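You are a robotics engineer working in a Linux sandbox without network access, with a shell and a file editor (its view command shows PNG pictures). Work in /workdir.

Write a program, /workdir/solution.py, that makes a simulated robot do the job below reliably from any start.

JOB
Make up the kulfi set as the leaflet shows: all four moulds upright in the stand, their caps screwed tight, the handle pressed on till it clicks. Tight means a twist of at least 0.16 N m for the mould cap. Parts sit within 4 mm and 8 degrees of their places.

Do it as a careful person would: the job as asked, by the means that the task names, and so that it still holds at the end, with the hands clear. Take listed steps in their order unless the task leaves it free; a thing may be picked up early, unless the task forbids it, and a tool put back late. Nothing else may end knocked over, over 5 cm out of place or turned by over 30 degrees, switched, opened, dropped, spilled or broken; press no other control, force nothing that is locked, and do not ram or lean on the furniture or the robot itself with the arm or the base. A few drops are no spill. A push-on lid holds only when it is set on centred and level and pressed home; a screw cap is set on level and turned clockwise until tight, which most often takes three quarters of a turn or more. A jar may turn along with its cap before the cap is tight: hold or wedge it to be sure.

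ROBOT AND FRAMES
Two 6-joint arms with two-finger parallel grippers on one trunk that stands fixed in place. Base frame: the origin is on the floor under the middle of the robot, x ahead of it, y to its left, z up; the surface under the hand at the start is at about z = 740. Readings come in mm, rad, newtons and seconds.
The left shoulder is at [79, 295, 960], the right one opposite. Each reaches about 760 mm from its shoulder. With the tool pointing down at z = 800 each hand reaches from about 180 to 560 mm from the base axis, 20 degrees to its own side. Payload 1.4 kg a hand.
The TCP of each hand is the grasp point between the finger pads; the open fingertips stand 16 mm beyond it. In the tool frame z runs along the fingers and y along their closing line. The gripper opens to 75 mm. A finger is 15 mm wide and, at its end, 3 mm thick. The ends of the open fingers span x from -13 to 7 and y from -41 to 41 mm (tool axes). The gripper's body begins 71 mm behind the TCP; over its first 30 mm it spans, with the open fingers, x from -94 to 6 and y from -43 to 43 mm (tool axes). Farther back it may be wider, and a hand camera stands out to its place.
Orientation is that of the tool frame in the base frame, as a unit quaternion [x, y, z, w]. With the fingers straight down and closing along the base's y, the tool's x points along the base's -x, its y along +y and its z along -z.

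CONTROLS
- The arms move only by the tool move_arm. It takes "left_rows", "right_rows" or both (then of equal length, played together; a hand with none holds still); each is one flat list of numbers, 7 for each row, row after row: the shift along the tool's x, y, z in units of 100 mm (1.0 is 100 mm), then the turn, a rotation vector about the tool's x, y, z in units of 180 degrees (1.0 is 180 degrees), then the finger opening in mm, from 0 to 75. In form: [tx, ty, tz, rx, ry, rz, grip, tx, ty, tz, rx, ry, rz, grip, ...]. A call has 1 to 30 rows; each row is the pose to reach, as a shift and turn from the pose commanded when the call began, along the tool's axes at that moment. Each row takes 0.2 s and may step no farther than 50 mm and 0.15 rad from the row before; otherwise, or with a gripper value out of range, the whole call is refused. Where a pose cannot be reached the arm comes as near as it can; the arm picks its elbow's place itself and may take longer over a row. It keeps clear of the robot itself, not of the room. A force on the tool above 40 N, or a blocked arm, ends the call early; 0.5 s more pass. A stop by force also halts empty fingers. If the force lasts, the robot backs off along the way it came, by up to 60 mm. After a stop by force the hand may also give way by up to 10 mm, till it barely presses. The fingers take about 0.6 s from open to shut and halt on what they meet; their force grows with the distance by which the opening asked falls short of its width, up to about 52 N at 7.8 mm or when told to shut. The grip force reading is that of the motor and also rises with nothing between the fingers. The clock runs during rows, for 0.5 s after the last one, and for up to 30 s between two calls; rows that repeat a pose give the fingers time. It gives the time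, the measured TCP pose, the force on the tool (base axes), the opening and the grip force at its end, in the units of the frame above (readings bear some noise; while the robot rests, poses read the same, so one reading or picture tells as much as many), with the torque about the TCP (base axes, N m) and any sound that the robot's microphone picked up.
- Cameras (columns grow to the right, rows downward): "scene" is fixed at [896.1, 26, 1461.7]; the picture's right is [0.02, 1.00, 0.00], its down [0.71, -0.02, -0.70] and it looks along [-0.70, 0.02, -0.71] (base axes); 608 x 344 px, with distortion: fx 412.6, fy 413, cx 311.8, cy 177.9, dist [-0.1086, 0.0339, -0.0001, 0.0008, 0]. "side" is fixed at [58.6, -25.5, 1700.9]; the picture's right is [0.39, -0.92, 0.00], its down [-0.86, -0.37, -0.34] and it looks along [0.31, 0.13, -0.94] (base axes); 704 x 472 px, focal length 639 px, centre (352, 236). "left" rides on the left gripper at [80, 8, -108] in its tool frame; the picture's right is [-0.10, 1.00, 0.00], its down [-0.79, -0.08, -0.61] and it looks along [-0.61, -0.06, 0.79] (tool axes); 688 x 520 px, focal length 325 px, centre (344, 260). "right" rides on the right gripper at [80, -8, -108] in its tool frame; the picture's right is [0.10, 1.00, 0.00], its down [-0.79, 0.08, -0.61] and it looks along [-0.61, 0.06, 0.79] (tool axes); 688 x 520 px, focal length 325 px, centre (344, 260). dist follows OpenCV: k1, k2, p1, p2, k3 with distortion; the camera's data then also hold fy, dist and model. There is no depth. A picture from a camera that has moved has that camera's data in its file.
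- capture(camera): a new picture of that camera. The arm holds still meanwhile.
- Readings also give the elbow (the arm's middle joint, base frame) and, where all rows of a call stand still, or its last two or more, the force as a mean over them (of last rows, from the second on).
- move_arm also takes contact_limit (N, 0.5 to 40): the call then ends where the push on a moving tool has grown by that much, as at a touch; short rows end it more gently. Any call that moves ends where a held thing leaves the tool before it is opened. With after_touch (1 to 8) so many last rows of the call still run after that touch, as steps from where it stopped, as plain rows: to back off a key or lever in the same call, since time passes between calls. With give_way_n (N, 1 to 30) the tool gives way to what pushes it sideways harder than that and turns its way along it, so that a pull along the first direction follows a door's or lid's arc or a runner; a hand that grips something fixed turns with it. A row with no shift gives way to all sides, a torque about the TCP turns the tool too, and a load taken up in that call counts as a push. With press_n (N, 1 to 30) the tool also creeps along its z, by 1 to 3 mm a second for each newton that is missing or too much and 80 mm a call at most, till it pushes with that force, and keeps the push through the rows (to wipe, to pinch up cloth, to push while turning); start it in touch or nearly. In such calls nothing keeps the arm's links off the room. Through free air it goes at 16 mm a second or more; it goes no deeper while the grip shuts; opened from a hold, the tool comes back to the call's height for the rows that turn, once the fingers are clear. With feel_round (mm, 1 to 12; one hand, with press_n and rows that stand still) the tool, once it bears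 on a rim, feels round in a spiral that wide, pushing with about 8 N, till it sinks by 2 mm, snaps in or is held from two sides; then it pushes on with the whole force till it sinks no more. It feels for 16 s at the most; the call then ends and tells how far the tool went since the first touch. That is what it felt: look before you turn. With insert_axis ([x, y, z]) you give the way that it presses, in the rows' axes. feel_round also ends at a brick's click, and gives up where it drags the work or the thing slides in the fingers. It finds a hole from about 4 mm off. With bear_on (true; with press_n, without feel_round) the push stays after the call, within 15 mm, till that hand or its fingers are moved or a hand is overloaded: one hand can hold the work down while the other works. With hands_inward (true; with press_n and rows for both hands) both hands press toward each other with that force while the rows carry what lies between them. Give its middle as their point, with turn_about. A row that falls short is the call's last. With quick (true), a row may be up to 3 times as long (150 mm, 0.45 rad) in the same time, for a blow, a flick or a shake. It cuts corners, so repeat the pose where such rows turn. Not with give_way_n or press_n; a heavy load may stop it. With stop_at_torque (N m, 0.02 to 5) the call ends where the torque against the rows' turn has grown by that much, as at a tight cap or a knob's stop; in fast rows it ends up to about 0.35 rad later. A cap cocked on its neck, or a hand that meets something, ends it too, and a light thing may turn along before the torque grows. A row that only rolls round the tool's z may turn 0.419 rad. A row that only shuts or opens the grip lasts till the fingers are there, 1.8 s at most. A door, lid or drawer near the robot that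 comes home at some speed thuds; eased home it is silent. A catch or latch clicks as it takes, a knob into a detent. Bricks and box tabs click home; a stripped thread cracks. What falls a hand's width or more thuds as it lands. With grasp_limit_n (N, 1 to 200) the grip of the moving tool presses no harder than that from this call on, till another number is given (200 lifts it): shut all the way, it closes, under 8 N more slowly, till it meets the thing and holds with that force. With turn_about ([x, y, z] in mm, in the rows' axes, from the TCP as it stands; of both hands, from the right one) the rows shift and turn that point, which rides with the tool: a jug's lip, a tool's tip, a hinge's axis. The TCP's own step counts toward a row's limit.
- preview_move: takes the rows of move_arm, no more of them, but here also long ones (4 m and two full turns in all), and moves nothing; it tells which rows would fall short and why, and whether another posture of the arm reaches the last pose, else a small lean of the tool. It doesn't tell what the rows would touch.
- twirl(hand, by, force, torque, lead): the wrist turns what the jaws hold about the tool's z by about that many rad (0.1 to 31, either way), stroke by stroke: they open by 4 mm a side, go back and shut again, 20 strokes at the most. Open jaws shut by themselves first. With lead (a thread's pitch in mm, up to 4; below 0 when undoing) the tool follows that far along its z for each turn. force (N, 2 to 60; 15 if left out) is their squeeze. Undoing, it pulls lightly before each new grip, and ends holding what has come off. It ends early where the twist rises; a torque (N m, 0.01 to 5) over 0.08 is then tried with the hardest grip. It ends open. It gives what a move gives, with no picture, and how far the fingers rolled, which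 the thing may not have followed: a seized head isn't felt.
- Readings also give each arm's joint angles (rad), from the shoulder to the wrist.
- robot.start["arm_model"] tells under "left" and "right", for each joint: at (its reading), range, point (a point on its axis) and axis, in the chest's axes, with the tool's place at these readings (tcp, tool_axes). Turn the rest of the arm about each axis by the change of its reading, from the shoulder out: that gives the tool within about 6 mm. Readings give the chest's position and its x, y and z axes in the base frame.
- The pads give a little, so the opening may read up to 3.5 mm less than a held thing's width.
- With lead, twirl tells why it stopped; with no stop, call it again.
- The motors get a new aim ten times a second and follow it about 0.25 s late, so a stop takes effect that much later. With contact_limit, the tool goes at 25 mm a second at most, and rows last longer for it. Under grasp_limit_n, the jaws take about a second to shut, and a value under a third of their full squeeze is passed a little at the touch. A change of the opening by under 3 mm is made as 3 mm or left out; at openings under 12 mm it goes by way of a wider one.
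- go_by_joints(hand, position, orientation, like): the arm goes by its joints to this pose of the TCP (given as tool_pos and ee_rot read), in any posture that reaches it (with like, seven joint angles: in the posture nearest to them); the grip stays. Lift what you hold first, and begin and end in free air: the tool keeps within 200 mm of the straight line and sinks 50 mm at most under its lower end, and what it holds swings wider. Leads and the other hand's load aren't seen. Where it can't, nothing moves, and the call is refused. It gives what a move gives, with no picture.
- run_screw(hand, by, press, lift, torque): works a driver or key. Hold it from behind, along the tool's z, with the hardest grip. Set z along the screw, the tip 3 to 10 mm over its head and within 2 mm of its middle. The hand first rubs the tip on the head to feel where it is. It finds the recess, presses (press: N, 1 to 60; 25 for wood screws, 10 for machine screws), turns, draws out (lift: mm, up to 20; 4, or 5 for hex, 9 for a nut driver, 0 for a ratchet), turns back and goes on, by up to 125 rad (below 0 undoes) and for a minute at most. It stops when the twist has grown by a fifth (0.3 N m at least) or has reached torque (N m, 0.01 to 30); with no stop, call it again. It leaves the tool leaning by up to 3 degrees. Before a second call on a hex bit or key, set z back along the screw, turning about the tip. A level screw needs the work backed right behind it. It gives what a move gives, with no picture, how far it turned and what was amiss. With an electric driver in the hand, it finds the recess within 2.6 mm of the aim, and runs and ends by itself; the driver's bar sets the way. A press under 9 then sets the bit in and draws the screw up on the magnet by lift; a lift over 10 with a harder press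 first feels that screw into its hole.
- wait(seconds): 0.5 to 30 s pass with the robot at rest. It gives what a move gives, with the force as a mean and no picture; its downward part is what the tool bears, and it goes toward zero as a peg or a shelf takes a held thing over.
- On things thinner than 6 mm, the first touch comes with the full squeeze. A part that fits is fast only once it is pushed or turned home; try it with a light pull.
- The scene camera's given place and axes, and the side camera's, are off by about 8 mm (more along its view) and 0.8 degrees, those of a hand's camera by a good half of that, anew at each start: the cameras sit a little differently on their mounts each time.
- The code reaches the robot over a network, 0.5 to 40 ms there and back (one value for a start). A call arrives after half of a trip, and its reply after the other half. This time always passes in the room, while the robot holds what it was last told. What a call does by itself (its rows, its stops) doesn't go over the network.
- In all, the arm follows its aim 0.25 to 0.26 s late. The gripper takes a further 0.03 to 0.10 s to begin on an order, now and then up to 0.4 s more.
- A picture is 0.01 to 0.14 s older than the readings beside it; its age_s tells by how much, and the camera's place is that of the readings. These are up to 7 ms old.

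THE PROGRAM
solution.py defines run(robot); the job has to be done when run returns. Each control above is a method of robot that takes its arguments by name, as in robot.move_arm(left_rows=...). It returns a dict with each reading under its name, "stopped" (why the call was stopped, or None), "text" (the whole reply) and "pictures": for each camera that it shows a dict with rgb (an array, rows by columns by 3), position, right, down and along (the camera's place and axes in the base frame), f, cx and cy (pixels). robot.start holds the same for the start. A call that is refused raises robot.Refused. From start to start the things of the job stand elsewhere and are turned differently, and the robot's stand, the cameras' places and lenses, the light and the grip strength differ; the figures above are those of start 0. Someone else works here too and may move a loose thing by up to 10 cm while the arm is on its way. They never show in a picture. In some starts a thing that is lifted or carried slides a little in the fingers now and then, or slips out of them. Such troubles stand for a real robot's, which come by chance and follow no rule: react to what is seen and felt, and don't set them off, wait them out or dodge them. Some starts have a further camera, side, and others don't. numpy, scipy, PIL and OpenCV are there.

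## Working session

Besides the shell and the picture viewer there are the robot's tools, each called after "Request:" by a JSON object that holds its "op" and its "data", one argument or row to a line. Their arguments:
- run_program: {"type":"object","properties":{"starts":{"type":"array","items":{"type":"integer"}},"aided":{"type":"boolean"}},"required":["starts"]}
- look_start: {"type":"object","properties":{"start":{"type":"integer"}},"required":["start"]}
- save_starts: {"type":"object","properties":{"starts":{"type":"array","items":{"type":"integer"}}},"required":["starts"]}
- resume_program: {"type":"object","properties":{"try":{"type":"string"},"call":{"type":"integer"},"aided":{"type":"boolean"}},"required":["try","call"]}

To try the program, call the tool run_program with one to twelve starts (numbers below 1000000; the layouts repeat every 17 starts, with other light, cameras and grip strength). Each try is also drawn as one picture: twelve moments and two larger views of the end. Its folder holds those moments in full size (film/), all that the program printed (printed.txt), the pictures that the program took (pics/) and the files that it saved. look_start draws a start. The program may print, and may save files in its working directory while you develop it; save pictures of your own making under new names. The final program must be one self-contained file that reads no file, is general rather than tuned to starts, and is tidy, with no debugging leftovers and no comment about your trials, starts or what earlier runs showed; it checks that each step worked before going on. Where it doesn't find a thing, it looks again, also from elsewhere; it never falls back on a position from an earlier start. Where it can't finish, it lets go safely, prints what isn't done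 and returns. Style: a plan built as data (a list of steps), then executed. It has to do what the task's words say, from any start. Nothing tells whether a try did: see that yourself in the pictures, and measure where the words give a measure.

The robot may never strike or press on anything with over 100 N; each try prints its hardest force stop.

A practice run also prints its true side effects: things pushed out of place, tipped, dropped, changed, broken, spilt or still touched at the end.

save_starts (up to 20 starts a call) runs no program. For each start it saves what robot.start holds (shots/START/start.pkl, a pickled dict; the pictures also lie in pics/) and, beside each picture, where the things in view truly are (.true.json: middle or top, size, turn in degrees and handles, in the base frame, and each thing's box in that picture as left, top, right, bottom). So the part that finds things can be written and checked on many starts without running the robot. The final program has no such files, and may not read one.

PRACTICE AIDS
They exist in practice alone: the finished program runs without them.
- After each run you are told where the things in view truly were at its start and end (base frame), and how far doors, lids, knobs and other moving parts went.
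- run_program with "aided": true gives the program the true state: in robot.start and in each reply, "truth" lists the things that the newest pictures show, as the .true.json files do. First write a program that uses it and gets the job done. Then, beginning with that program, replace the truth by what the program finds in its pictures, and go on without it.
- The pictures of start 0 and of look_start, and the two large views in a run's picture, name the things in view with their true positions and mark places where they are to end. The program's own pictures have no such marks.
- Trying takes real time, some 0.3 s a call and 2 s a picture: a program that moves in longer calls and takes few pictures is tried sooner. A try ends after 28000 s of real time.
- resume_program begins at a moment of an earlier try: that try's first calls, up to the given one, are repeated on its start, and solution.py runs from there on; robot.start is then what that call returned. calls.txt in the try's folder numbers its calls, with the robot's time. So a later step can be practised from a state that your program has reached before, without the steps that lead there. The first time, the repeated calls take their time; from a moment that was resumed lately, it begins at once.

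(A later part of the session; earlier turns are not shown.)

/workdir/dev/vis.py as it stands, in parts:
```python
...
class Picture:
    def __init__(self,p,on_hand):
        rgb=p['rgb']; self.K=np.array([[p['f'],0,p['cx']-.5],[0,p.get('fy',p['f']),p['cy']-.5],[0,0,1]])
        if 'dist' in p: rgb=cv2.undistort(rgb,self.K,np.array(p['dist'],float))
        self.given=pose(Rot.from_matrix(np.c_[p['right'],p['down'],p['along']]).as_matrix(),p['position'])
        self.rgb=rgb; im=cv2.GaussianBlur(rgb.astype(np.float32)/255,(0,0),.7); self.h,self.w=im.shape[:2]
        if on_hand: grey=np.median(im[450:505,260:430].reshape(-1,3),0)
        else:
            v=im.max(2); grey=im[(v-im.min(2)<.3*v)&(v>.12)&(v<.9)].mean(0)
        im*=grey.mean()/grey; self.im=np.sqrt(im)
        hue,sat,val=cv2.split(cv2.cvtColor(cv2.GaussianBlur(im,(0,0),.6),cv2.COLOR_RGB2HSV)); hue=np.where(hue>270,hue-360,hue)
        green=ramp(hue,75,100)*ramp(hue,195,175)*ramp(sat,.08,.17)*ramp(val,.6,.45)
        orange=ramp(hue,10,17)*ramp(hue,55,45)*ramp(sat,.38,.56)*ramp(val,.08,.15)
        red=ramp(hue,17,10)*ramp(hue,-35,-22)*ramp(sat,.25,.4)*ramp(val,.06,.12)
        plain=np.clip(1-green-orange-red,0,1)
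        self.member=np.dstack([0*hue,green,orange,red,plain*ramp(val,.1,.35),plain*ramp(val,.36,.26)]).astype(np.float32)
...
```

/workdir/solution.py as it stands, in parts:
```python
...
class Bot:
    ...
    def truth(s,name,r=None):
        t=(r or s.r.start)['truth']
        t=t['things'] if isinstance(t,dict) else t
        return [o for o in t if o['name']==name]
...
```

```bash
cd /workdir
mkdir -p src && cd src && cat > 10_math.py <<'EOF'
"""Make up the kulfi set: moulds into the stand, caps screwed tight, handle pressed on.

The arms first calibrate themselves against the kit board with their own cameras. Every
part is then found by fitting its shape to pictures, just before it is touched, and every
step is checked afterwards. Lengths are in mm, angles in rad, poses are 4 x 4 matrices.
"""
import cv2
import numpy as np
from scipy.optimize import least_squares
from scipy.spatial import ConvexHull
from scipy.spatial.transform import Rotation

# ---------------------------------------------------------------- geometry

UP = np.array([0.0, 0.0, 1.0])
DOWN = np.diag([-1.0, 1.0, -1.0])
DEG = np.pi / 180
norm = np.linalg.norm


def unit(v):
    v = np.asarray(v, float)
    return v / (norm(v, axis=-1, keepdims=True) + 1e-12)


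def rx(a):
    c, s = np.cos(a), np.sin(a)
    return np.array([[1, 0, 0], [0, c, -s], [0, s, c]])


def ry(a):
    c, s = np.cos(a), np.sin(a)
    return np.array([[c, 0, s], [0, 1, 0], [-s, 0, c]])


def rz(a):
    c, s = np.cos(a), np.sin(a)
    return np.array([[c, -s, 0], [s, c, 0], [0, 0, 1]])


def rotation(vector):
    return cv2.Rodrigues(np.array(vector, float))[0]


def rotvec(R):
    return Rotation.from_matrix(R).as_rotvec()


def pose(R, p):
    T = np.eye(4)
    T[:3, :3], T[:3, 3] = R, p
    return T


def shift(*p):
    return pose(np.eye(3), np.ravel(p))


def inv(T):
    return pose(T[:3, :3].T, -T[:3, :3].T @ T[:3, 3])


def apply(T, p):
    return np.asarray(p, float) @ T[:3, :3].T + T[:3, 3]


def twist(v):
    return pose(rotation(v[3:6]), v[:3])


def untwist(T):
    return np.r_[T[:3, 3], rotvec(T[:3, :3])]


def angle(a, b):
    return np.arccos(np.clip(unit(a) @ unit(b), -1, 1))


def swing(a, b):
    """The shortest rotation that takes direction a to direction b."""
    return rotation(unit(np.cross(a, b)) * angle(a, b))


def nudge(T, v, about=(0, 0, 0)):
    """T shifted by v[:3] and turned by v[3:6] about a point of its own, in base axes."""
    pivot = apply(T, about)
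    return pose(rotation(v[3:6]), pivot + v[:3]) @ shift(-pivot) @ T


def ramp(x, zero, one):
    return np.clip((x - zero) / (one - zero), 0, 1)


# ---------------------------------------------------------------- kinematics of an arm

SIDES = {"left": 1.0, "right": -1.0}
UPPER_ARM, FOREARM, FOREARM_BEND, WRIST = 264.0, 252.24, 0.2402, 73.9
WRIST_TO_TCP = np.array([43.6, 0.0, 166.6])
JOINT_MIN = np.array([-2.583, -1.536, 0.035, -1.536, 0.035, -2.059])
JOINT_MAX = np.array([3.019, 2.059, 3.054, 1.536, 3.107, 2.059])


def arm_base(side):
    return np.array([60.0, 300.0 * side, 960.0])


def forward(side, q):
    """Tool pose, the points shoulder / elbow / forearm end / wrist, and the wrist's axes."""
    yaw = rz(-side * q[0])
    shoulder = arm_base(side) + 20 * yaw[:, 0]
    elbow = shoulder + UPPER_ARM * yaw @ ry(q[1])[:, 2]
    forearm = elbow + FOREARM * yaw @ ry(q[1] + q[2] - FOREARM_BEND)[:, 2]
    pitch = yaw @ ry(q[1] + q[2] + q[3])
    wrist = forearm + WRIST * pitch[:, 2]
    R = pitch @ rx(-side * (q[4] - np.pi / 2)) @ rz(-side * q[5])
    return pose(R, wrist + R @ WRIST_TO_TCP), np.array([shoulder, elbow, forearm, wrist]), pitch


def inverse(side, T):
    """Joint angles for a tool pose, and the room left to the nearest limit (< 0: no reach)."""
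    R = T[:3, :3]
    w = T[:3, 3] - R @ WRIST_TO_TCP - arm_base(side)
    yaw = np.arctan2(w[1], w[0])
    M = rz(-yaw) @ R
    lean = np.arcsin(np.clip(M[1, 2], -1, 1))
    pitch = np.arctan2(M[0, 2], M[2, 2]) % (2 * np.pi)
    roll = (ry(pitch) @ rx(-lean)).T @ M
    out, up = np.hypot(w[0], w[1]) - 20 - WRIST * np.sin(pitch), w[2] - WRIST * np.cos(pitch)
    span = np.hypot(out, up)
    bend = np.arccos(np.clip((span**2 - UPPER_ARM**2 - FOREARM**2) / (2 * UPPER_ARM * FOREARM), -1, 1))
    q1 = np.arctan2(out, up) - np.arctan2(FOREARM * np.sin(bend), UPPER_ARM + FOREARM * np.cos(bend))
    q2 = bend + FOREARM_BEND
    q = np.array([-side * yaw, q1, q2, pitch - q1 - q2, np.pi / 2 + side * lean,
                  -side * np.arctan2(roll[1, 0], roll[0, 0])])
    return q, min((q - JOINT_MIN).min(), (JOINT_MAX - q).min(), (UPPER_ARM + FOREARM - span) / 100)


# An arm's errors: its base (6), its joints' zeros (6), its tool (6), the sag of two wrist joints (2).
ERROR_MEAN = np.r_[np.zeros(18), 0.008, 0.008]
ERROR_SPREAD = np.r_[15, 15, 8, [0.015] * 3, [0.01] * 3, 0.05, 0.05, 0.04, [3.0] * 3, [0.01] * 3, 0.004, 0.004]


def true_tool(side, q, error):
    """Where the tool truly is when the joints read q."""
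    T, (_, _, forearm, wrist), pitch = forward(side, q)
    hand, middle = apply(T, (-40, 0, -100)), (forearm + wrist) / 2
    lever = lambda arm, axis: (axis[1] * arm[0] - axis[0] * arm[1]) * 0.0098
    sag = np.zeros(6)
    sag[3] = error[18] * lever(0.9 * (hand - forearm) + 0.6 * (middle - forearm), pitch[:, 1])
    sag[4] = error[19] * lever(0.9 * (hand - wrist), -side * pitch[:, 0])
    base = nudge(shift(arm_base(side)), error[:6]) @ shift(-arm_base(side))
    return base @ forward(side, q + error[6:12] + sag)[0] @ twist(error[12:18])


EOF
cat > 20_shapes.py <<'EOF'
# ---------------------------------------------------------------- shapes

NOTHING, GREEN, ORANGE, RED, STEEL, DARK, WHITE = range(7)
BLOCK_EDGES = [(i + a, (i + b) % 4 + c) for i in range(4) for a, b, c in ((0, 1, 0), (4, 1, 4), (0, 0, 4))]


def box(low, high, turn=0.0):
    quad = [(low[0], low[1]), (high[0], low[1]), (high[0], high[1]), (low[0], high[1])]
    return np.array([(x, y, z) for z in (low[2], high[2]) for x, y in quad], float) @ rz(turn).T


class Shape:
    """A body of one colour: profiles (r, z) turned about upright axes, and convex blocks."""

    def __init__(self, colour, lathes=(), blocks=()):
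        self.colour = colour
        self.cones = np.array([(*at, *a, *b) for at, profile in lathes
                               for a, b in zip(profile, profile[1:])], float).reshape(-1, 6)
        self.planes = [ConvexHull(block).equations for block in blocks]
        points, steps, flanks = [], [], []
        for at, profile in lathes:
            for r, z in sorted(set(profile)):
                if r > 0:
                    a = np.linspace(0, 2 * np.pi, int(np.clip(r * 2.2, 16, 110)), endpoint=False)
                    points.append(np.c_[np.cos(a), np.sin(a), 0 * a] * r + (*at, z))
                    steps.append(np.c_[-np.sin(a), np.cos(a), 0 * a] * 2 * np.pi * r / len(a))
        for block in blocks:
            for i, j in BLOCK_EDGES:
                edge = block[j] - block[i]
                n = int(np.clip(norm(edge) / 2.5, 2, 70))
                points.append(block[i] + (np.arange(n)[:, None] + 0.5) / n * edge)
                steps.append(np.tile(edge / n, (n, 1)))
        for x, y, r0, z0, r1, z1 in self.cones:
            n = int(abs(z1 - z0) / 2.5)
            flanks += [(x, y, r0 + s * (r1 - r0), z0 + s * (z1 - z0), (r1 - r0) / (z1 - z0), abs(z1 - z0) / n, side)
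                       for s in (np.arange(n) + 0.5) / max(n, 1) for side in (1, -1)]
        self.points, self.steps = np.vstack(points), np.vstack(steps)
        self.flanks = np.array(flanks).reshape(-1, 7)
        low, high = self.points.min(0), self.points.max(0)
        self.centre, self.radius = (low + high) / 2, norm(high - low) / 2 + 1

    def outline(self, eye):
        """Points on all edges and on the flanks as seen from eye, each with a step along its line."""
        x, y, r, z, slope, dz, side = self.flanks.T
        ex, ey = eye[0] - x, eye[1] - y
        graze = np.clip((r + slope * (eye[2] - z)) / (np.hypot(ex, ey) + 1e-9), -1, 1)
        a = np.arctan2(ey, ex) + side * np.arccos(graze)
        c, s = np.cos(a), np.sin(a)
        return (np.vstack([self.points, np.c_[x + r * c, y + r * s, z]]),
                np.vstack([self.steps, np.c_[slope * c * dz, slope * s * dz, dz]]))

    def depth(self, eye, rays):
        """How far each ray from eye goes before it meets the body."""
        result = np.full(len(rays), np.inf)
        to_centre = self.centre - eye
        near = np.flatnonzero(to_centre @ to_centre - (rays @ to_centre) ** 2 < self.radius**2)
        d, best = rays[near], result[near]
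        with np.errstate(all="ignore"):
            if len(self.cones):
                x, y, r0, z0, r1, z1 = self.cones.T
                height = np.where(abs(z1 - z0) < 0.02, 0.02, z1 - z0)
                slope = (r1 - r0) / height
                ex, ey, er = eye[0] - x, eye[1] - y, r0 + slope * (eye[2] - z0)
                dx, dy, dz = d[:, :1], d[:, 1:2], d[:, 2:]
                a, b = dx * dx + dy * dy - (slope * dz) ** 2, ex * dx + ey * dy - er * slope * dz
                root = np.sqrt(b * b - a * (ex * ex + ey * ey - er * er))
                for t in ((-b - root) / a, (-b + root) / a):
                    s = (eye[2] + t * dz - z0) / height
                    best = np.minimum(best, np.where((s >= 0) & (s <= 1) & (t > 0), t, np.inf).min(1))
            for planes in self.planes:
                rate = d @ planes[:, :3].T
                t = -(planes[:, :3] @ eye + planes[:, 3]) / rate
                enter, leave = np.where(rate < 0, t, -np.inf).max(1), np.where(rate > 0, t, np.inf).min(1)
                best = np.minimum(best, np.where((enter < leave) & (enter > 0), enter, np.inf))
        result[near] = best
        return result


TABLE_Z, BOARD_Z = 740.0, 752.0
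BOARD_HALF = np.array([150.0, 320.0])
RING_TURNS = np.array([45, 135, 225, 315]) * DEG
RINGS = [(54 * np.cos(a), 54 * np.sin(a)) for a in RING_TURNS]
CUP_FLOOR, RING_TOP, PEG_TOP = 3.0, 43.6, 54.0
MOULD_LENGTH, CAP_HEIGHT, HANDLE_LENGTH = 96.5, 16.0, 97.4
MOULD_PROFILE = [(0, 0), (10.8, 0), (20.6, 80.7), (20.6, 84.5), (19.6, 85), (19.6, MOULD_LENGTH), (0, MOULD_LENGTH)]
CAP_PROFILE = [(0, 0.5), (24.1, 0.5), (24.1, 15.1), (23.6, 15.6), (0, 15.6)]
HANDLE_PROFILE = [(0, 0), (9, 0), (9, 12.6), (6.2, 19.5), (6.2, 71.9), (13.2, 78.4), (13.2, 92),
                  (9.4, HANDLE_LENGTH), (0, HANDLE_LENGTH)]

BOARD = Shape(GREEN, blocks=[box((-147.8, -317.8, -1), (147.8, 317.8, -0.5))])
STAND = Shape(
    ORANGE,
    [((0, 0), [(80.2, 1.8), (80.2, 2.8), (0, 2.8)]),
     ((0, 0), [(9.3, 2.8), (9.3, RING_TOP), (4, RING_TOP), (4, PEG_TOP), (0, PEG_TOP)])]
    + [(at, [(16.25, 39), (21.8, 39), (21.8, RING_TOP), (16.25, RING_TOP), (16.25, 39)]) for at in RINGS],
    [block for a in RING_TURNS
     for block in (box((5, -2.7, 39), (33, 2.7, RING_TOP), a), box((72.1, -3.8, 2.8), (75, 3.8, 39), a))])
MOULD = Shape(STEEL, [((0, 0), MOULD_PROFILE)])
CAP = Shape(RED, [((0, 0), CAP_PROFILE)])
HANDLE = Shape(ORANGE, [((0, 0), HANDLE_PROFILE)])

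# A finger's cross-sections along the tool: z, back edge x, inner face y, outer face y.
FINGER_FRONT = 4.9
FINGER_SECTIONS = [(14, -7.5, -0.3, 2.2), (-12.5, -31.3, 0.7, 7.05), (-46, -66.5, 4.5, 21.2), (-62, -90, 4.5, 26)]


def finger(side, first, last):
    quads = [[(FINGER_FRONT, side * inner, z), (FINGER_FRONT, side * outer, z),
              (back, side * outer, z), (back, side * inner, z)] for z, back, inner, outer in FINGER_SECTIONS]
    return Shape(DARK, blocks=[np.array(quads[i] + quads[i + 1]) for i in range(first, last)])


FINGERS = {side: (finger(side, 0, 2), finger(side, 2, 3)) for side in (1, -1)}
GRIPPER_BODY = Shape(DARK, blocks=[box((-92, -70, -130), (6, 70, -56))])


def gripper_parts(tool, opening, weight=0):
    parts = [(GRIPPER_BODY, tool, 0)]
    for side, (tip, root) in FINGERS.items():
        at = tool @ shift(0, side * opening / 2, 0)
        parts += [(tip, at, weight), (root, at, 0)]
    return parts


EOF
cat > 30_vision.py <<'EOF'
# ---------------------------------------------------------------- pictures

class Picture:
    """One picture, free of distortion and colour cast, with a map for each colour of the kit."""

    def __init__(self, data, on_hand):
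        self.focal = np.array([data["f"], data.get("fy", data["f"])])
        self.middle = np.array([data["cx"], data["cy"]]) - 0.5
        self.rgb = np.ascontiguousarray(data["rgb"])
        if data.get("dist") is not None:
            K = np.vstack([np.c_[np.diag(self.focal), self.middle], UP])
            self.rgb = cv2.undistort(self.rgb, K, np.array(data["dist"], float))
        axes = Rotation.from_matrix(np.c_[data["right"], data["down"], data["along"]]).as_matrix()
        self.camera = pose(axes, data["position"])
        self.own_parts = []
        image = cv2.GaussianBlur(self.rgb.astype(np.float32) / 255, (0, 0), 0.7)
        self.size = np.array(image.shape[1::-1])
        if on_hand:
            grey = np.median(image[450:505, 260:430].reshape(-1, 3), 0)
        else:
            top = image.max(2)
            grey = image[(top - image.min(2) < 0.3 * top) & (top > 0.12) & (top < 0.9)].mean(0)
        image *= grey.mean() / grey
        self.tones = np.sqrt(image)
        hue, sat, val = cv2.split(cv2.cvtColor(cv2.GaussianBlur(image, (0, 0), 0.6), cv2.COLOR_RGB2HSV))
        hue = np.where(hue > 270, hue - 360, hue)
        green = ramp(hue, 75, 100) * ramp(hue, 195, 175) * ramp(sat, 0.08, 0.17) * ramp(val, 0.6, 0.45)
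        orange = ramp(hue, 10, 17) * ramp(hue, 55, 45) * ramp(sat, 0.38, 0.56) * ramp(val, 0.08, 0.15)
        red = ramp(hue, 17, 10) * ramp(hue, -35, -22) * ramp(sat, 0.25, 0.4) * ramp(val, 0.06, 0.12)
        plain = np.clip(1 - green - orange - red, 0, 1)
        self.colours = [m.astype(np.float32) for m in (
            0 * hue, green, orange, red, plain * ramp(val, 0.1, 0.35), plain * ramp(val, 0.36, 0.26),
            ramp(val, 0.3, 0.8) * ramp(sat, 0.2, 0.08))]

    def project(self, points):
        return points[..., :2] / np.maximum(points[..., 2:], 1.0) * self.focal + self.middle

    def inside(self, pixels, margin=3):
        return ((pixels > margin) & (pixels < self.size - 1 - margin)).all(-1)

    @staticmethod
    def read(image, pixels):
        pixels = pixels.astype(np.float32)
        return cv2.remap(image, pixels[..., 0], pixels[..., 1], cv2.INTER_LINEAR, borderMode=cv2.BORDER_REPLICATE)

    def cast(self, scene, pixels):
        """Depth, index and colour of what a scene (in the camera's frame) shows at these pixels."""
        rays = unit(np.c_[(pixels - self.middle) / self.focal, np.ones(len(pixels))])
        depths = np.array([shape.depth(inv(T)[:3, 3], rays @ T[:3, :3]) for shape, T, _ in scene]
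                          + [np.full(len(rays), 1e4)])
        first = depths.argmin(0)
        return depths.min(0), first, np.array([shape.colour for shape, _, _ in scene] + [NOTHING])[first]

    def edges(self, scene, index):
        """The edge points of one body of the scene that ought to show, with the colours beside them."""
        shape, T, _ = scene[index]
        points, steps = shape.outline(inv(T)[:3, 3])
        seen = apply(T, points)
        pixels = self.project(seen)
        steps = self.project(apply(T, points + steps)) - pixels
        length = norm(steps, axis=1)
        keep = np.flatnonzero((seen[:, 2] > 15) & self.inside(pixels) & (length > 0.3))
        normals, far = unit(np.c_[-steps[keep, 1], steps[keep, 0]]), norm(seen[keep], axis=1)
        (da, ia, ca), (db, ib, cb) = (self.cast(scene, pixels[keep] + s * normals) for s in (-0.4, 0.4))
        shows = ((np.where(da < db, ia, ib) == index) & (abs(np.minimum(da, db) - far) < 7)
                 & (np.maximum(da, db) > far - 1.5) & ((ca != cb) | (abs(da - db) > 8)))
        keep = keep[shows]
        return dict(points=points[keep], pixels=pixels[keep], normals=normals[shows], before=ca[shows],
                    after=cb[shows], share=np.minimum(length[keep] / 4, 1))

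    def match(self, edges, span):
        """For each edge point: the offset along its normal of the best real edge, and how sure it is."""
        offsets = np.arange(-span - 3, span + 4.0)
        rows = np.arange(len(edges["pixels"]))
        at = edges["pixels"][:, None] + edges["normals"][:, None] * offsets[:, None]
        tones = self.read(self.tones, at)
        slope = norm(tones[:, 3:-1] - tones[:, 1:-3], axis=2)
        colours = np.array([self.read(m, at) for m in self.colours])
        behind, ahead = (colours[..., :-6] + colours[..., 1:-5]) / 2, (colours[..., 6:] + colours[..., 5:-1]) / 2
        a, b = edges["before"], edges["after"]
        change = (behind - ahead)[a, rows] + (ahead - behind)[b, rows]
        fits = np.where((a == b)[:, None], 0.5 * (behind * ahead)[a, rows], change / ((a > 0) * 1.0 + (b > 0))[:, None])
        low, mid, high = slope[:, :-2], slope[:, 1:-1], slope[:, 2:]
        score = (mid >= low) * (mid > high) * np.clip(fits, 0, 1) * mid / (mid + 0.04)
        best = (score * np.exp(-0.7 * (offsets[3:-3] / span) ** 2)).argmax(1)
        low, mid, high, score = (m[rows, best] for m in (low, mid, high, score))
        fine = np.clip((low - high) / np.minimum(2 * (low - 2 * mid + high), -1e-6), -0.5, 0.5)
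        return offsets[3:-3][best] + fine, np.where(score > 0.12, score, 0)


class Fit:
    """Fits parameters x so that the bodies' edges lie on the edges in the pictures.

    layout(x) gives for each picture a list of (shape, pose in the camera's frame, weight); bodies of
    weight 0 only hide others. x is drawn toward 0 with the given spread. found is the number of
    outline points that were met, share their part of those that ought to show.
    """

    def __init__(self, pictures, layout, spread, spans, start=None):
        spread = np.asarray(spread, float)
        self.x = np.zeros(len(spread)) if start is None else np.array(start, float)
        self.covariance, self.found, self.share = np.diag(spread**2), 0.0, 0.0
        for span in spans:
            self.lines = []
            for view, (picture, scene) in enumerate(zip(pictures, layout(self.x))):
                for index, (_, _, weight) in enumerate(scene):
                    edges = picture.edges(scene, index) if weight else None
                    if edges and len(edges["share"]):
                        offset, score = picture.match(edges, span)
                        self.lines.append(dict(edges, view=view, index=index, score=score * weight,
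                                               aim=(edges["pixels"] * edges["normals"]).sum(1) + offset))
            if not self.lines:
                return
            misses = lambda x: self.misses(pictures, layout(x))
            weights, miss = self.joined("score") * self.joined("share"), misses(self.x)
            J = np.array([(misses(self.x + d) - miss) * 1e3 for d in np.diag(spread * 1e-3)]).T
            step = np.zeros(len(spread))
            for scale in np.geomspace(max(span * 0.6, 1), max(span * 0.15, 0.7), 6):
                w = weights / (1 + ((miss + J @ step) / scale) ** 2) ** 2 / (2 * scale) ** 2
                H = J.T @ (J * w[:, None]) + np.eye(len(spread))
                step = -np.linalg.solve(H, J.T @ (w * miss) + self.x / spread)
            self.x = self.x + step * spread
        self.covariance = np.linalg.inv(H) * np.outer(spread, spread)
        self.met = (abs(misses(self.x)) < 1.5) & (weights > 0)
        outline = self.joined("share") * (self.joined("before") != self.joined("after"))
        self.found = outline[self.met].sum()
        self.share = self.found / max(outline.sum(), 1)

    def joined(self, key):
        return np.concatenate([line[key] for line in self.lines])

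    def misses(self, pictures, scenes):
        pixels = np.vstack([pictures[line["view"]].project(apply(scenes[line["view"]][line["index"]][1], line["points"]))
                            for line in self.lines])
        return (pixels * self.joined("normals")).sum(1) - self.joined("aim")


def in_view(picture, bodies, camera=None):
    """Bodies given in the base frame, as a scene for this picture, with the hand that took it."""
    to_camera = inv(picture.camera if camera is None else camera)
    return [(shape, to_camera @ T, weight) for shape, T, weight in bodies] + picture.own_parts


EOF
cat > 40_arm.py <<'EOF'
# ---------------------------------------------------------------- an arm and its camera

OPEN = 75.0
ROW_MM, ROW_RAD, MOST_ROWS = 40.0, 0.13, 28


class Failed(Exception):
    """A step did not work out."""


def camera_mount(side):
    axes = [[-0.0975 * side, -0.7869, -0.6093], [0.9952, -0.0773 * side, -0.0594 * side], [0, -0.6122, 0.7906]]
    return pose(Rotation.from_matrix(axes).as_matrix(), (79.5, 7.8 * side, -108.2))


class Arm:
    """Moves one arm in true, calibrated poses and takes pictures with its camera."""

    def __init__(self, robot, name):
        self.robot, self.name, self.side = robot, name, SIDES[name]
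        self.reply = robot.start
        self.error, self.sightings = ERROR_MEAN.copy(), []
        self.error_covariance = np.diag(ERROR_SPREAD**2)
        self.mount = camera_mount(self.side)
        self.command, self.grip = self.read_pose(), OPEN

    # readings
    def reading(self, key):
        return np.array(self.reply[f"{self.name}_{key}"], float)

    def joints(self):
        return self.reading("joint angles")[[0, 1, 3, 4, 5, 6]]

    def opening(self):
        return float(self.reading("grip_width"))

    def read_pose(self):
        return forward(self.side, self.joints())[0]

    def tool(self, q=None):
        return true_tool(self.side, self.joints() if q is None else q, self.error)

    def solve(self, T):
        """The joint readings at which the tool truly is at T, and the room left to the limits."""
        aim = T
        for _ in range(4):
            q, room = inverse(self.side, aim)
            aim = forward(self.side, q)[0] @ inv(self.tool(q)) @ T
        return inverse(self.side, aim)

    # motion
    def call(self, control, **arguments):
        self.reply = getattr(self.robot, control)(**arguments)
        return self.reply

    def send(self, aims, **options):
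        """Plays poses (as the joints read them) as rows. Tells whether they ran to their end."""
        for first in range(0, len(aims), MOST_ROWS):
            part = aims[first:first + MOST_ROWS]
            steps = [untwist(inv(self.command) @ T) for T in part]
            rows = [float(v) for s in steps for v in (*s[:3] / 100, *s[3:] / np.pi, self.grip)]
            self.call("move_arm", **{f"{self.name}_rows": rows}, **options)
            self.command = part[-1]
            if self.reply["stopped"] or "press_n" in options or "give_way_n" in options:
                self.command = self.read_pose()
            if self.reply["stopped"]:
                return False
        return True

    def rows_to(self, aims, mm=ROW_MM, rad=ROW_RAD):
        """Fills the way from the commanded pose through these poses with short enough rows."""
        rows, last = [], self.command
        for aim in aims:
            step = untwist(inv(last) @ aim)
            n = max(1, int(np.ceil(max(norm(step[:3]) / mm, norm(step[3:]) / rad))))
            rows += [last @ twist(step * (i + 1) / n) for i in range(n)]
            last = aim
        return rows

    def aim_for(self, T):
        q, room = self.solve(T)
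        if room < -0.02:
            raise Failed(f"the {self.name} arm cannot reach {T[:3, 3].round()}")
        return forward(self.side, q)[0]

    def line(self, *goals, mm=ROW_MM, rad=ROW_RAD, rest=0, **options):
        """Moves the tool in straight lines through true poses."""
        rows = self.rows_to([self.aim_for(T) for T in goals], mm, rad)
        return self.send(rows + rows[-1:] * rest, **options)

    def follow(self, path, rest=0):
        """Moves through joint postures, straight in joint space."""
        aims, last = [], self.joints()
        for q in path:
            n = int(np.ceil(abs(q - last).max() / 0.11)) or 1
            aims += [forward(self.side, last + (q - last) * (i + 1) / n)[0] for i in range(n)]
            last = q
        rows = self.rows_to(aims, 46, 0.145)
        if not self.send(rows + rows[-1:] * rest):
            raise Failed(f"the {self.name} arm was stopped: {self.reply['stopped']}")

    def settle(self, T, within=0.7, tries=6):
        """Works the soft joints' friction out, till the tool rests at T."""
        for _ in range(tries):
            off = untwist(inv(self.tool()) @ T)
            if norm(off[:3]) < within and norm(off[3:]) < within * 0.7 * DEG:
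                break
            rows = self.rows_to([self.command @ twist(off * 0.8)])
            self.send(rows + rows[-1:])

    def set_grip(self, opening, **options):
        self.grip = float(opening)
        self.send([self.command] * 3, **options)

    # camera
    def picture_from(self, data):
        picture = Picture(data, on_hand=True)
        picture.joints, picture.tool = self.joints(), self.tool()
        picture.camera = picture.tool @ self.mount
        picture.own_parts = gripper_parts(inv(self.mount), self.opening())
        return picture

    def look(self):
        return self.picture_from(self.robot.capture(camera=self.name)["pictures"][self.name])

    def fit_mount(self, pictures, opening):
        """Finds how the camera sits on the hand from the outline of the fingers."""
        nominal = camera_mount(self.side)
        layout = lambda x: [gripper_parts(inv(nominal @ twist(x)), opening, 1)] * len(pictures)
        fits = [Fit(pictures, layout, [3.5] * 3 + [0.003] * 3, (20, 12, 6, 3, 3), (0, dy, 0, 0, 0, 0)) for dy in (0, -4, 4)]
        self.mount = nominal @ twist(max(fits, key=lambda f: f.found).x)

    def camera_doubt(self, q):
        """Covariance of the camera's pose at these joints, in its own frame."""
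        base = inv(self.tool(q) @ self.mount)
        J = np.array([untwist(base @ true_tool(self.side, q, self.error + d) @ self.mount) * 100
                      for d in np.diag(ERROR_SPREAD / 100)]).T / ERROR_SPREAD
        return J @ self.error_covariance @ J.T + np.diag([0.7] * 3 + [0.002] * 3) ** 2

    def learn(self, q, camera, covariance):
        """Refits the arm's errors with one more measured pose of its camera."""
        floor = np.diag([0.4] * 3 + [0.0015] * 3) ** 2
        self.sightings.append((q, inv(camera), np.linalg.inv(np.linalg.cholesky(covariance + floor))))

        def misses(z):
            error = ERROR_MEAN + z * ERROR_SPREAD
            return np.concatenate([z] + [white @ untwist(seen @ true_tool(self.side, q, error) @ self.mount)
                                         for q, seen, white in self.sightings])

        result = least_squares(misses, (self.error - ERROR_MEAN) / ERROR_SPREAD, loss="soft_l1", f_scale=2.0, max_nfev=8)
        self.error = ERROR_MEAN + result.x * ERROR_SPREAD
        self.error_covariance = np.linalg.inv(result.jac.T @ result.jac) * np.outer(ERROR_SPREAD, ERROR_SPREAD)


EOF
cat > build.sh <<'EOF'
#!/bin/bash
cd /workdir/src; cat [0-9]*.py "$@" > ../solution.py
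EOF
chmod +x build.sh
cat > ../dev/dbg.py <<'EOF'
# ---- dev only
import pickle, time
np.set_printoptions(suppress=True, precision=1, linewidth=200)
class Tap:
    """records all calls"""
    def __init__(s, robot): s._r=robot; s.start=robot.start; s.Refused=robot.Refused; s.log=[]; s.truth={}; s.note(robot.start)
    def note(s, r):
        for n in {o['name'] for o in r.get('truth') or []}: s.truth[n]=[o for o in r['truth'] if o['name']==n]
    def __getattr__(s, name):
        def f(**k):
            r=getattr(s._r,name)(**k); s.log.append((name,k,r)); s.note(r); return r
        return f
def extra(r):
    return [l for l in r['text'].split('\n') if not l.startswith(('left_','right_','t:','chest','left joints','right joints'))]
def show(a,tag=''):
    T=a.tool(); r=a.reply; h=a.name; e=a.read_pose()[:3,3]-a.command[:3,3]
    print(f'#{len(a.robot.log)}',tag,h,'t',r['t'],T[:3,3],'z',np.degrees(T[:2,2]),'lag',e,'F',r[h+'_ft_force'],'M',r[h+'_wrist_torque'],'g',r[h+'_grip_width'],r[h+'_grasp_force'],*extra(r))
def tr(robot,name,near=None):
    L=robot.truth[name]
    if near is not None: L=[min(L,key=lambda o:norm(np.array(o['centre'])-near))]
    return [(o['centre'],o['yaw'],o['tilt']) for o in L]
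def P(x,y,z,yaw=0,pitch=0,roll=0): return pose(rz(yaw*DEG)@ry(-pitch*DEG)@DOWN@rz(roll*DEG),[x,y,z])
EOF
cat > ../dev/precal.py <<'EOF'
# offline calibration for start 0 from run 006 (for physics experiments only)
exec(''.join(open(f).read() for f in sorted(__import__('glob').glob('/workdir/src/[0-4]*.py'))))
import pickle
D=pickle.load(open('/workdir/dev/cal1.pkl','rb'))
class R: start=pickle.load(open('/workdir/shots/0/start.pkl','rb'))
out={}
for h in SIDES:
    a=Arm(R,h); L=[l for l in D[0,h] if l[3]>.7]; a.mount=L[0][4]
    for q,C,cov,ql,mt in L[::2]: a.learn(q,C,cov)
    E=np.array([untwist(inv(C)@a.tool(q)@a.mount) for q,C,*_ in L]); print(h,np.median(abs(E),0),a.error.round(3))
    out[h]=(a.error.round(5).tolist(),a.mount.round(6).tolist())
open('/workdir/dev/cal0.py','w').write(f'CAL={out}\n')
EOF
python3 ../dev/precal.py
```

```text
left [0.63138081 0.35668932 0.21521064 0.00269295 0.0009538  0.00165236] [ 1.2645e+01 -1.7730e+00 -1.8610e+00  1.3000e-02 -1.7000e-02 -1.4000e-02
  6.0000e-03  1.2000e-02  6.0000e-03  4.5000e-02  5.2000e-02 -2.0000e-02
  2.7450e+00  3.0300e-01  5.4300e-01  1.0000e-03  5.0000e-03  1.0000e-03
  8.0000e-03  8.0000e-03]
right [0.64822867 0.64191758 0.63427951 0.00172953 0.00150441 0.002682  ] [ 1.3379e+01 -5.6110e+00  4.1970e+00  2.0000e-03 -6.0000e-03 -1.0000e-03
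 -1.0000e-03  2.7000e-02 -1.1000e-02  6.5000e-02 -8.0000e-03  5.0000e-02
  3.3710e+00  4.8200e-01  2.7960e+00  4.0000e-03  7.0000e-03  2.0000e-03
  6.0000e-03  1.0000e-02]
```

```bash
cd /workdir/dev && cat > p1.py <<'EOF'
def go(a,T,grip=None):
    if grip is not None: a.grip=grip
    q,room=a.solve(T); assert room>0,(T,q); a.follow([q],rest=1)
def up(T,d): return shift(0,0,d)@T
def setup(robot):
    robot=Tap(robot); A={h:Arm(robot,h) for h in SIDES}
    for h,a in A.items(): a.error=np.array(CAL[h][0]); a.mount=np.array(CAL[h][1])
    return robot,A['left'],A['right']
def mould_in(robot,L,c,ring,lean=20,yaw=-35):
    Mo=pose(ry(83*DEG),(c[0]+.7,c[1],768))@shift(0,0,-48.3)
    G=P(*apply(Mo,(0,0,82)),pitch=-lean)@shift(0,0,-6); rel=inv(G)@Mo
    go(L,up(G,120),62); L.line(G@shift(0,0,-30)); L.settle(G@shift(0,0,-30),1.5); L.line(G,mm=15); L.settle(G); show(L,'at grasp')
    L.set_grip(0,grasp_limit_n=30); show(L,'shut'); L.line(up(G,130)); L.look(); print(tr(robot,'kulfi mould',L.tool()[:3,3]),apply(L.tool()@rel,(0,0,48.3)))
    T=pose(rz(yaw*DEG),(*ring,755))@inv(rel)
    go(L,up(T,110)); L.line(up(T,50)); L.settle(up(T,50)); show(L,'over'); L.look(); print(tr(robot,'kulfi mould',L.tool()[:3,3]),apply(L.tool()@rel,(0,0,48.3)))
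    L.line(up(T,14),mm=10); L.settle(up(T,14),tries=2); show(L,'half'); L.look()
    L.line(up(T,0),mm=5); show(L,'down'); L.look(); print(tr(robot,'kulfi mould',L.tool()[:3,3]))
    L.set_grip(58); L.line(T@shift(0,0,-50),up(T@shift(0,0,-50),100)); L.look(); print(tr(robot,'kulfi mould',np.r_[ring,800]),tr(robot,'kulfi stand'))
def run(robot):
    robot,L,R=setup(robot)
    go(R,P(264,-250,973))
    ring=(415-38.2,55-38.2)
    mould_in(robot,L,(298,245),ring)
    go(L,P(300,330,960),75)
    R.look(); c=tr(robot,'mould cap',(289,-102,760))[0][0]
    G=P(c[0],c[1],770,yaw=30); go(R,up(G,120),68); R.line(up(G,30)); R.settle(up(G,30)); R.look(); print(tr(robot,'mould cap',G[:3,3])); R.line(G,mm=10); R.settle(G); show(R,'at cap')
    R.set_grip(0,grasp_limit_n=25); show(R,'shut'); R.line(up(G,130)); R.look(); print(tr(robot,'mould cap',R.tool()[:3,3]),R.tool()[:3,3])
    T=P(*ring,851.5+18+8,yaw=100); go(R,up(T,20)); R.line(T); R.settle(T); show(R,'over'); R.look(); print(tr(robot,'mould cap',R.tool()[:3,3]))
    robot.capture(camera='side'); robot.capture(camera='scene')
    pickle.dump(robot.log,open('log.pkl','wb'))
EOF
../src/build.sh ../dev/dbg.py ../dev/cal0.py ../dev/p1.py
```

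```text
(no output)
```

Request:
{"op": "run_program", "data": {
  "starts": [0],
  "aided": true
}}

```text
start 0: the program ran to its end; ended at 55 s after 54 calls; force stops 0; side effects: kulfi cap3 is still touched; picture: runs/007_start0/film.png
truly, at the start (base frame, mm): kulfi mould middle [298.0, 245.0, 768.0], turned -90.0 degrees; kulfi mould middle [298.0, 320.0, 768.0], turned -90.0 degrees; kulfi mould middle [433.0, 245.0, 768.0], turned -90.0 degrees; kulfi mould middle [433.0, 320.0, 768.0], turned -90.0 degrees; mould cap middle [282.0, 121.0, 760.0], turned 65.0 degrees; mould cap middle [363.0, -234.0, 760.0], turned -110.0 degrees; mould cap middle [456.0, -157.0, 760.0], turned 74.0 degrees; mould cap middle [289.0, -102.0, 760.0], turned 138.0 degrees; stand handle middle [266.0, -197.0, 763.0], turned -87.0 degrees; green kit board middle [365.0, 55.0, 750.0], turned -90.0 degrees; kulfi stand middle [415.0, 55.0, 779.0], turned -90.0 degrees; kulfi set leaflet middle [640.0, 60.0, 873.0], turned -94.0 degrees
truly, at the end (base frame, mm): kulfi mould middle [377.0, 17.0, 804.0], turned -123.0 degrees; kulfi mould middle [298.0, 320.0, 768.0], turned -90.0 degrees; kulfi mould middle [433.0, 245.0, 768.0], turned -90.0 degrees; kulfi mould middle [433.0, 320.0, 768.0], turned -90.0 degrees; mould cap middle [282.0, 121.0, 760.0], turned 65.0 degrees; mould cap middle [363.0, -234.0, 760.0], turned -110.0 degrees; mould cap middle [456.0, -157.0, 760.0], turned 74.0 degrees; mould cap middle [379.0, 13.0, 868.0], turned -152.0 degrees; stand handle middle [267.0, -197.0, 764.0], turned -19.0 degrees; kulfi stand middle [415.0, 55.0, 779.0], turned -90.0 degrees; green kit board middle [365.0, 55.0, 750.0], turned -90.0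 degrees; kulfi set leaflet middle [640.0, 60.0, 873.0], turned -94.0 degrees
#11 at grasp left t 12.2 [334.8 245.2 777.1] z [-19.6   0.1] lag [ 0.2  1.4 -0.4] F [0.9, -0.7, 1.9] M [0.08, 0.06, 0.03] g 61.9 0.2
#12 shut left t 14.1 [334.9 243.8 777.5] z [-19.5   0.2] lag [ 0.3 -0.1  0.2] F [4.2, 0.5, -0.1] M [-0.02, -0.05, -0.06] g 40.7 30.8
[([297.0, 244.0, 894.0], -90.0, 84)] [299.2 244.4 894.1]
#18 over left t 22.2 [372.5  20.  889.1] z [ 41.8 -29.3] lag [ 0.4  0.8 -0.5] F [0.0, 0.0, 0.3] M [-0.01, 0.03, -0.03] g 40.7 31.1
[([376.0, 19.0, 850.0], -123.0, 1)] [376.8  17.  852.6]
#21 half left t 24.5 [372.7  20.2 853.4] z [ 41.9 -29.2] lag [-0.2  0.9 -0.5] F [0.2, 1.0, 1.0] M [0.01, 0.03, 0.01] g 40.7 31.2
#23 down left t 25.7 [372.7  19.2 842.6] z [ 41.9 -29.4] lag [ 0.3 -0.6  2.9] F [1.2, -0.4, 2.2] M [0.02, 0.01, -0.01] g 40.7 30.9
[([377.0, 17.0, 805.0], -123.0, 1)]
[([377.0, 17.0, 804.0], -123.0, 0)] [([415.0, 55.0, 779.0], -90.0, 0)]
[([289.0, -102.0, 760.0], 138.0, 0)]
#40 at cap right t 42.6 [ 289.4 -101.7  770.1] z [-0.1 -0.1] lag [-0.6 -0.6  0.6] F [-0.4, -0.7, 0.2] M [-0.01, -0.06, 0.0] g 68.0 0.0
#41 shut right t 44.5 [ 289.4 -101.7  770.1] z [-0.1 -0.1] lag [-0.6 -0.6  0.6] F [-1.0, -1.1, 0.0] M [-0.05, -0.02, 0.0] g 46.6 26.0
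[([285.0, -106.0, 886.0], 138.0, 0)] [ 286.9 -102.8  896.9]
#51 over right t 54.9 [376.4  16.  876.3] z [-0.2 -0.1] lag [-1.6 -1.3 -4.2] F [-0.6, -0.4, -1.4] M [0.01, -0.06, -0.02] g 46.6 26.2
[([379.0, 13.0, 868.0], -152.0, 0)]
```

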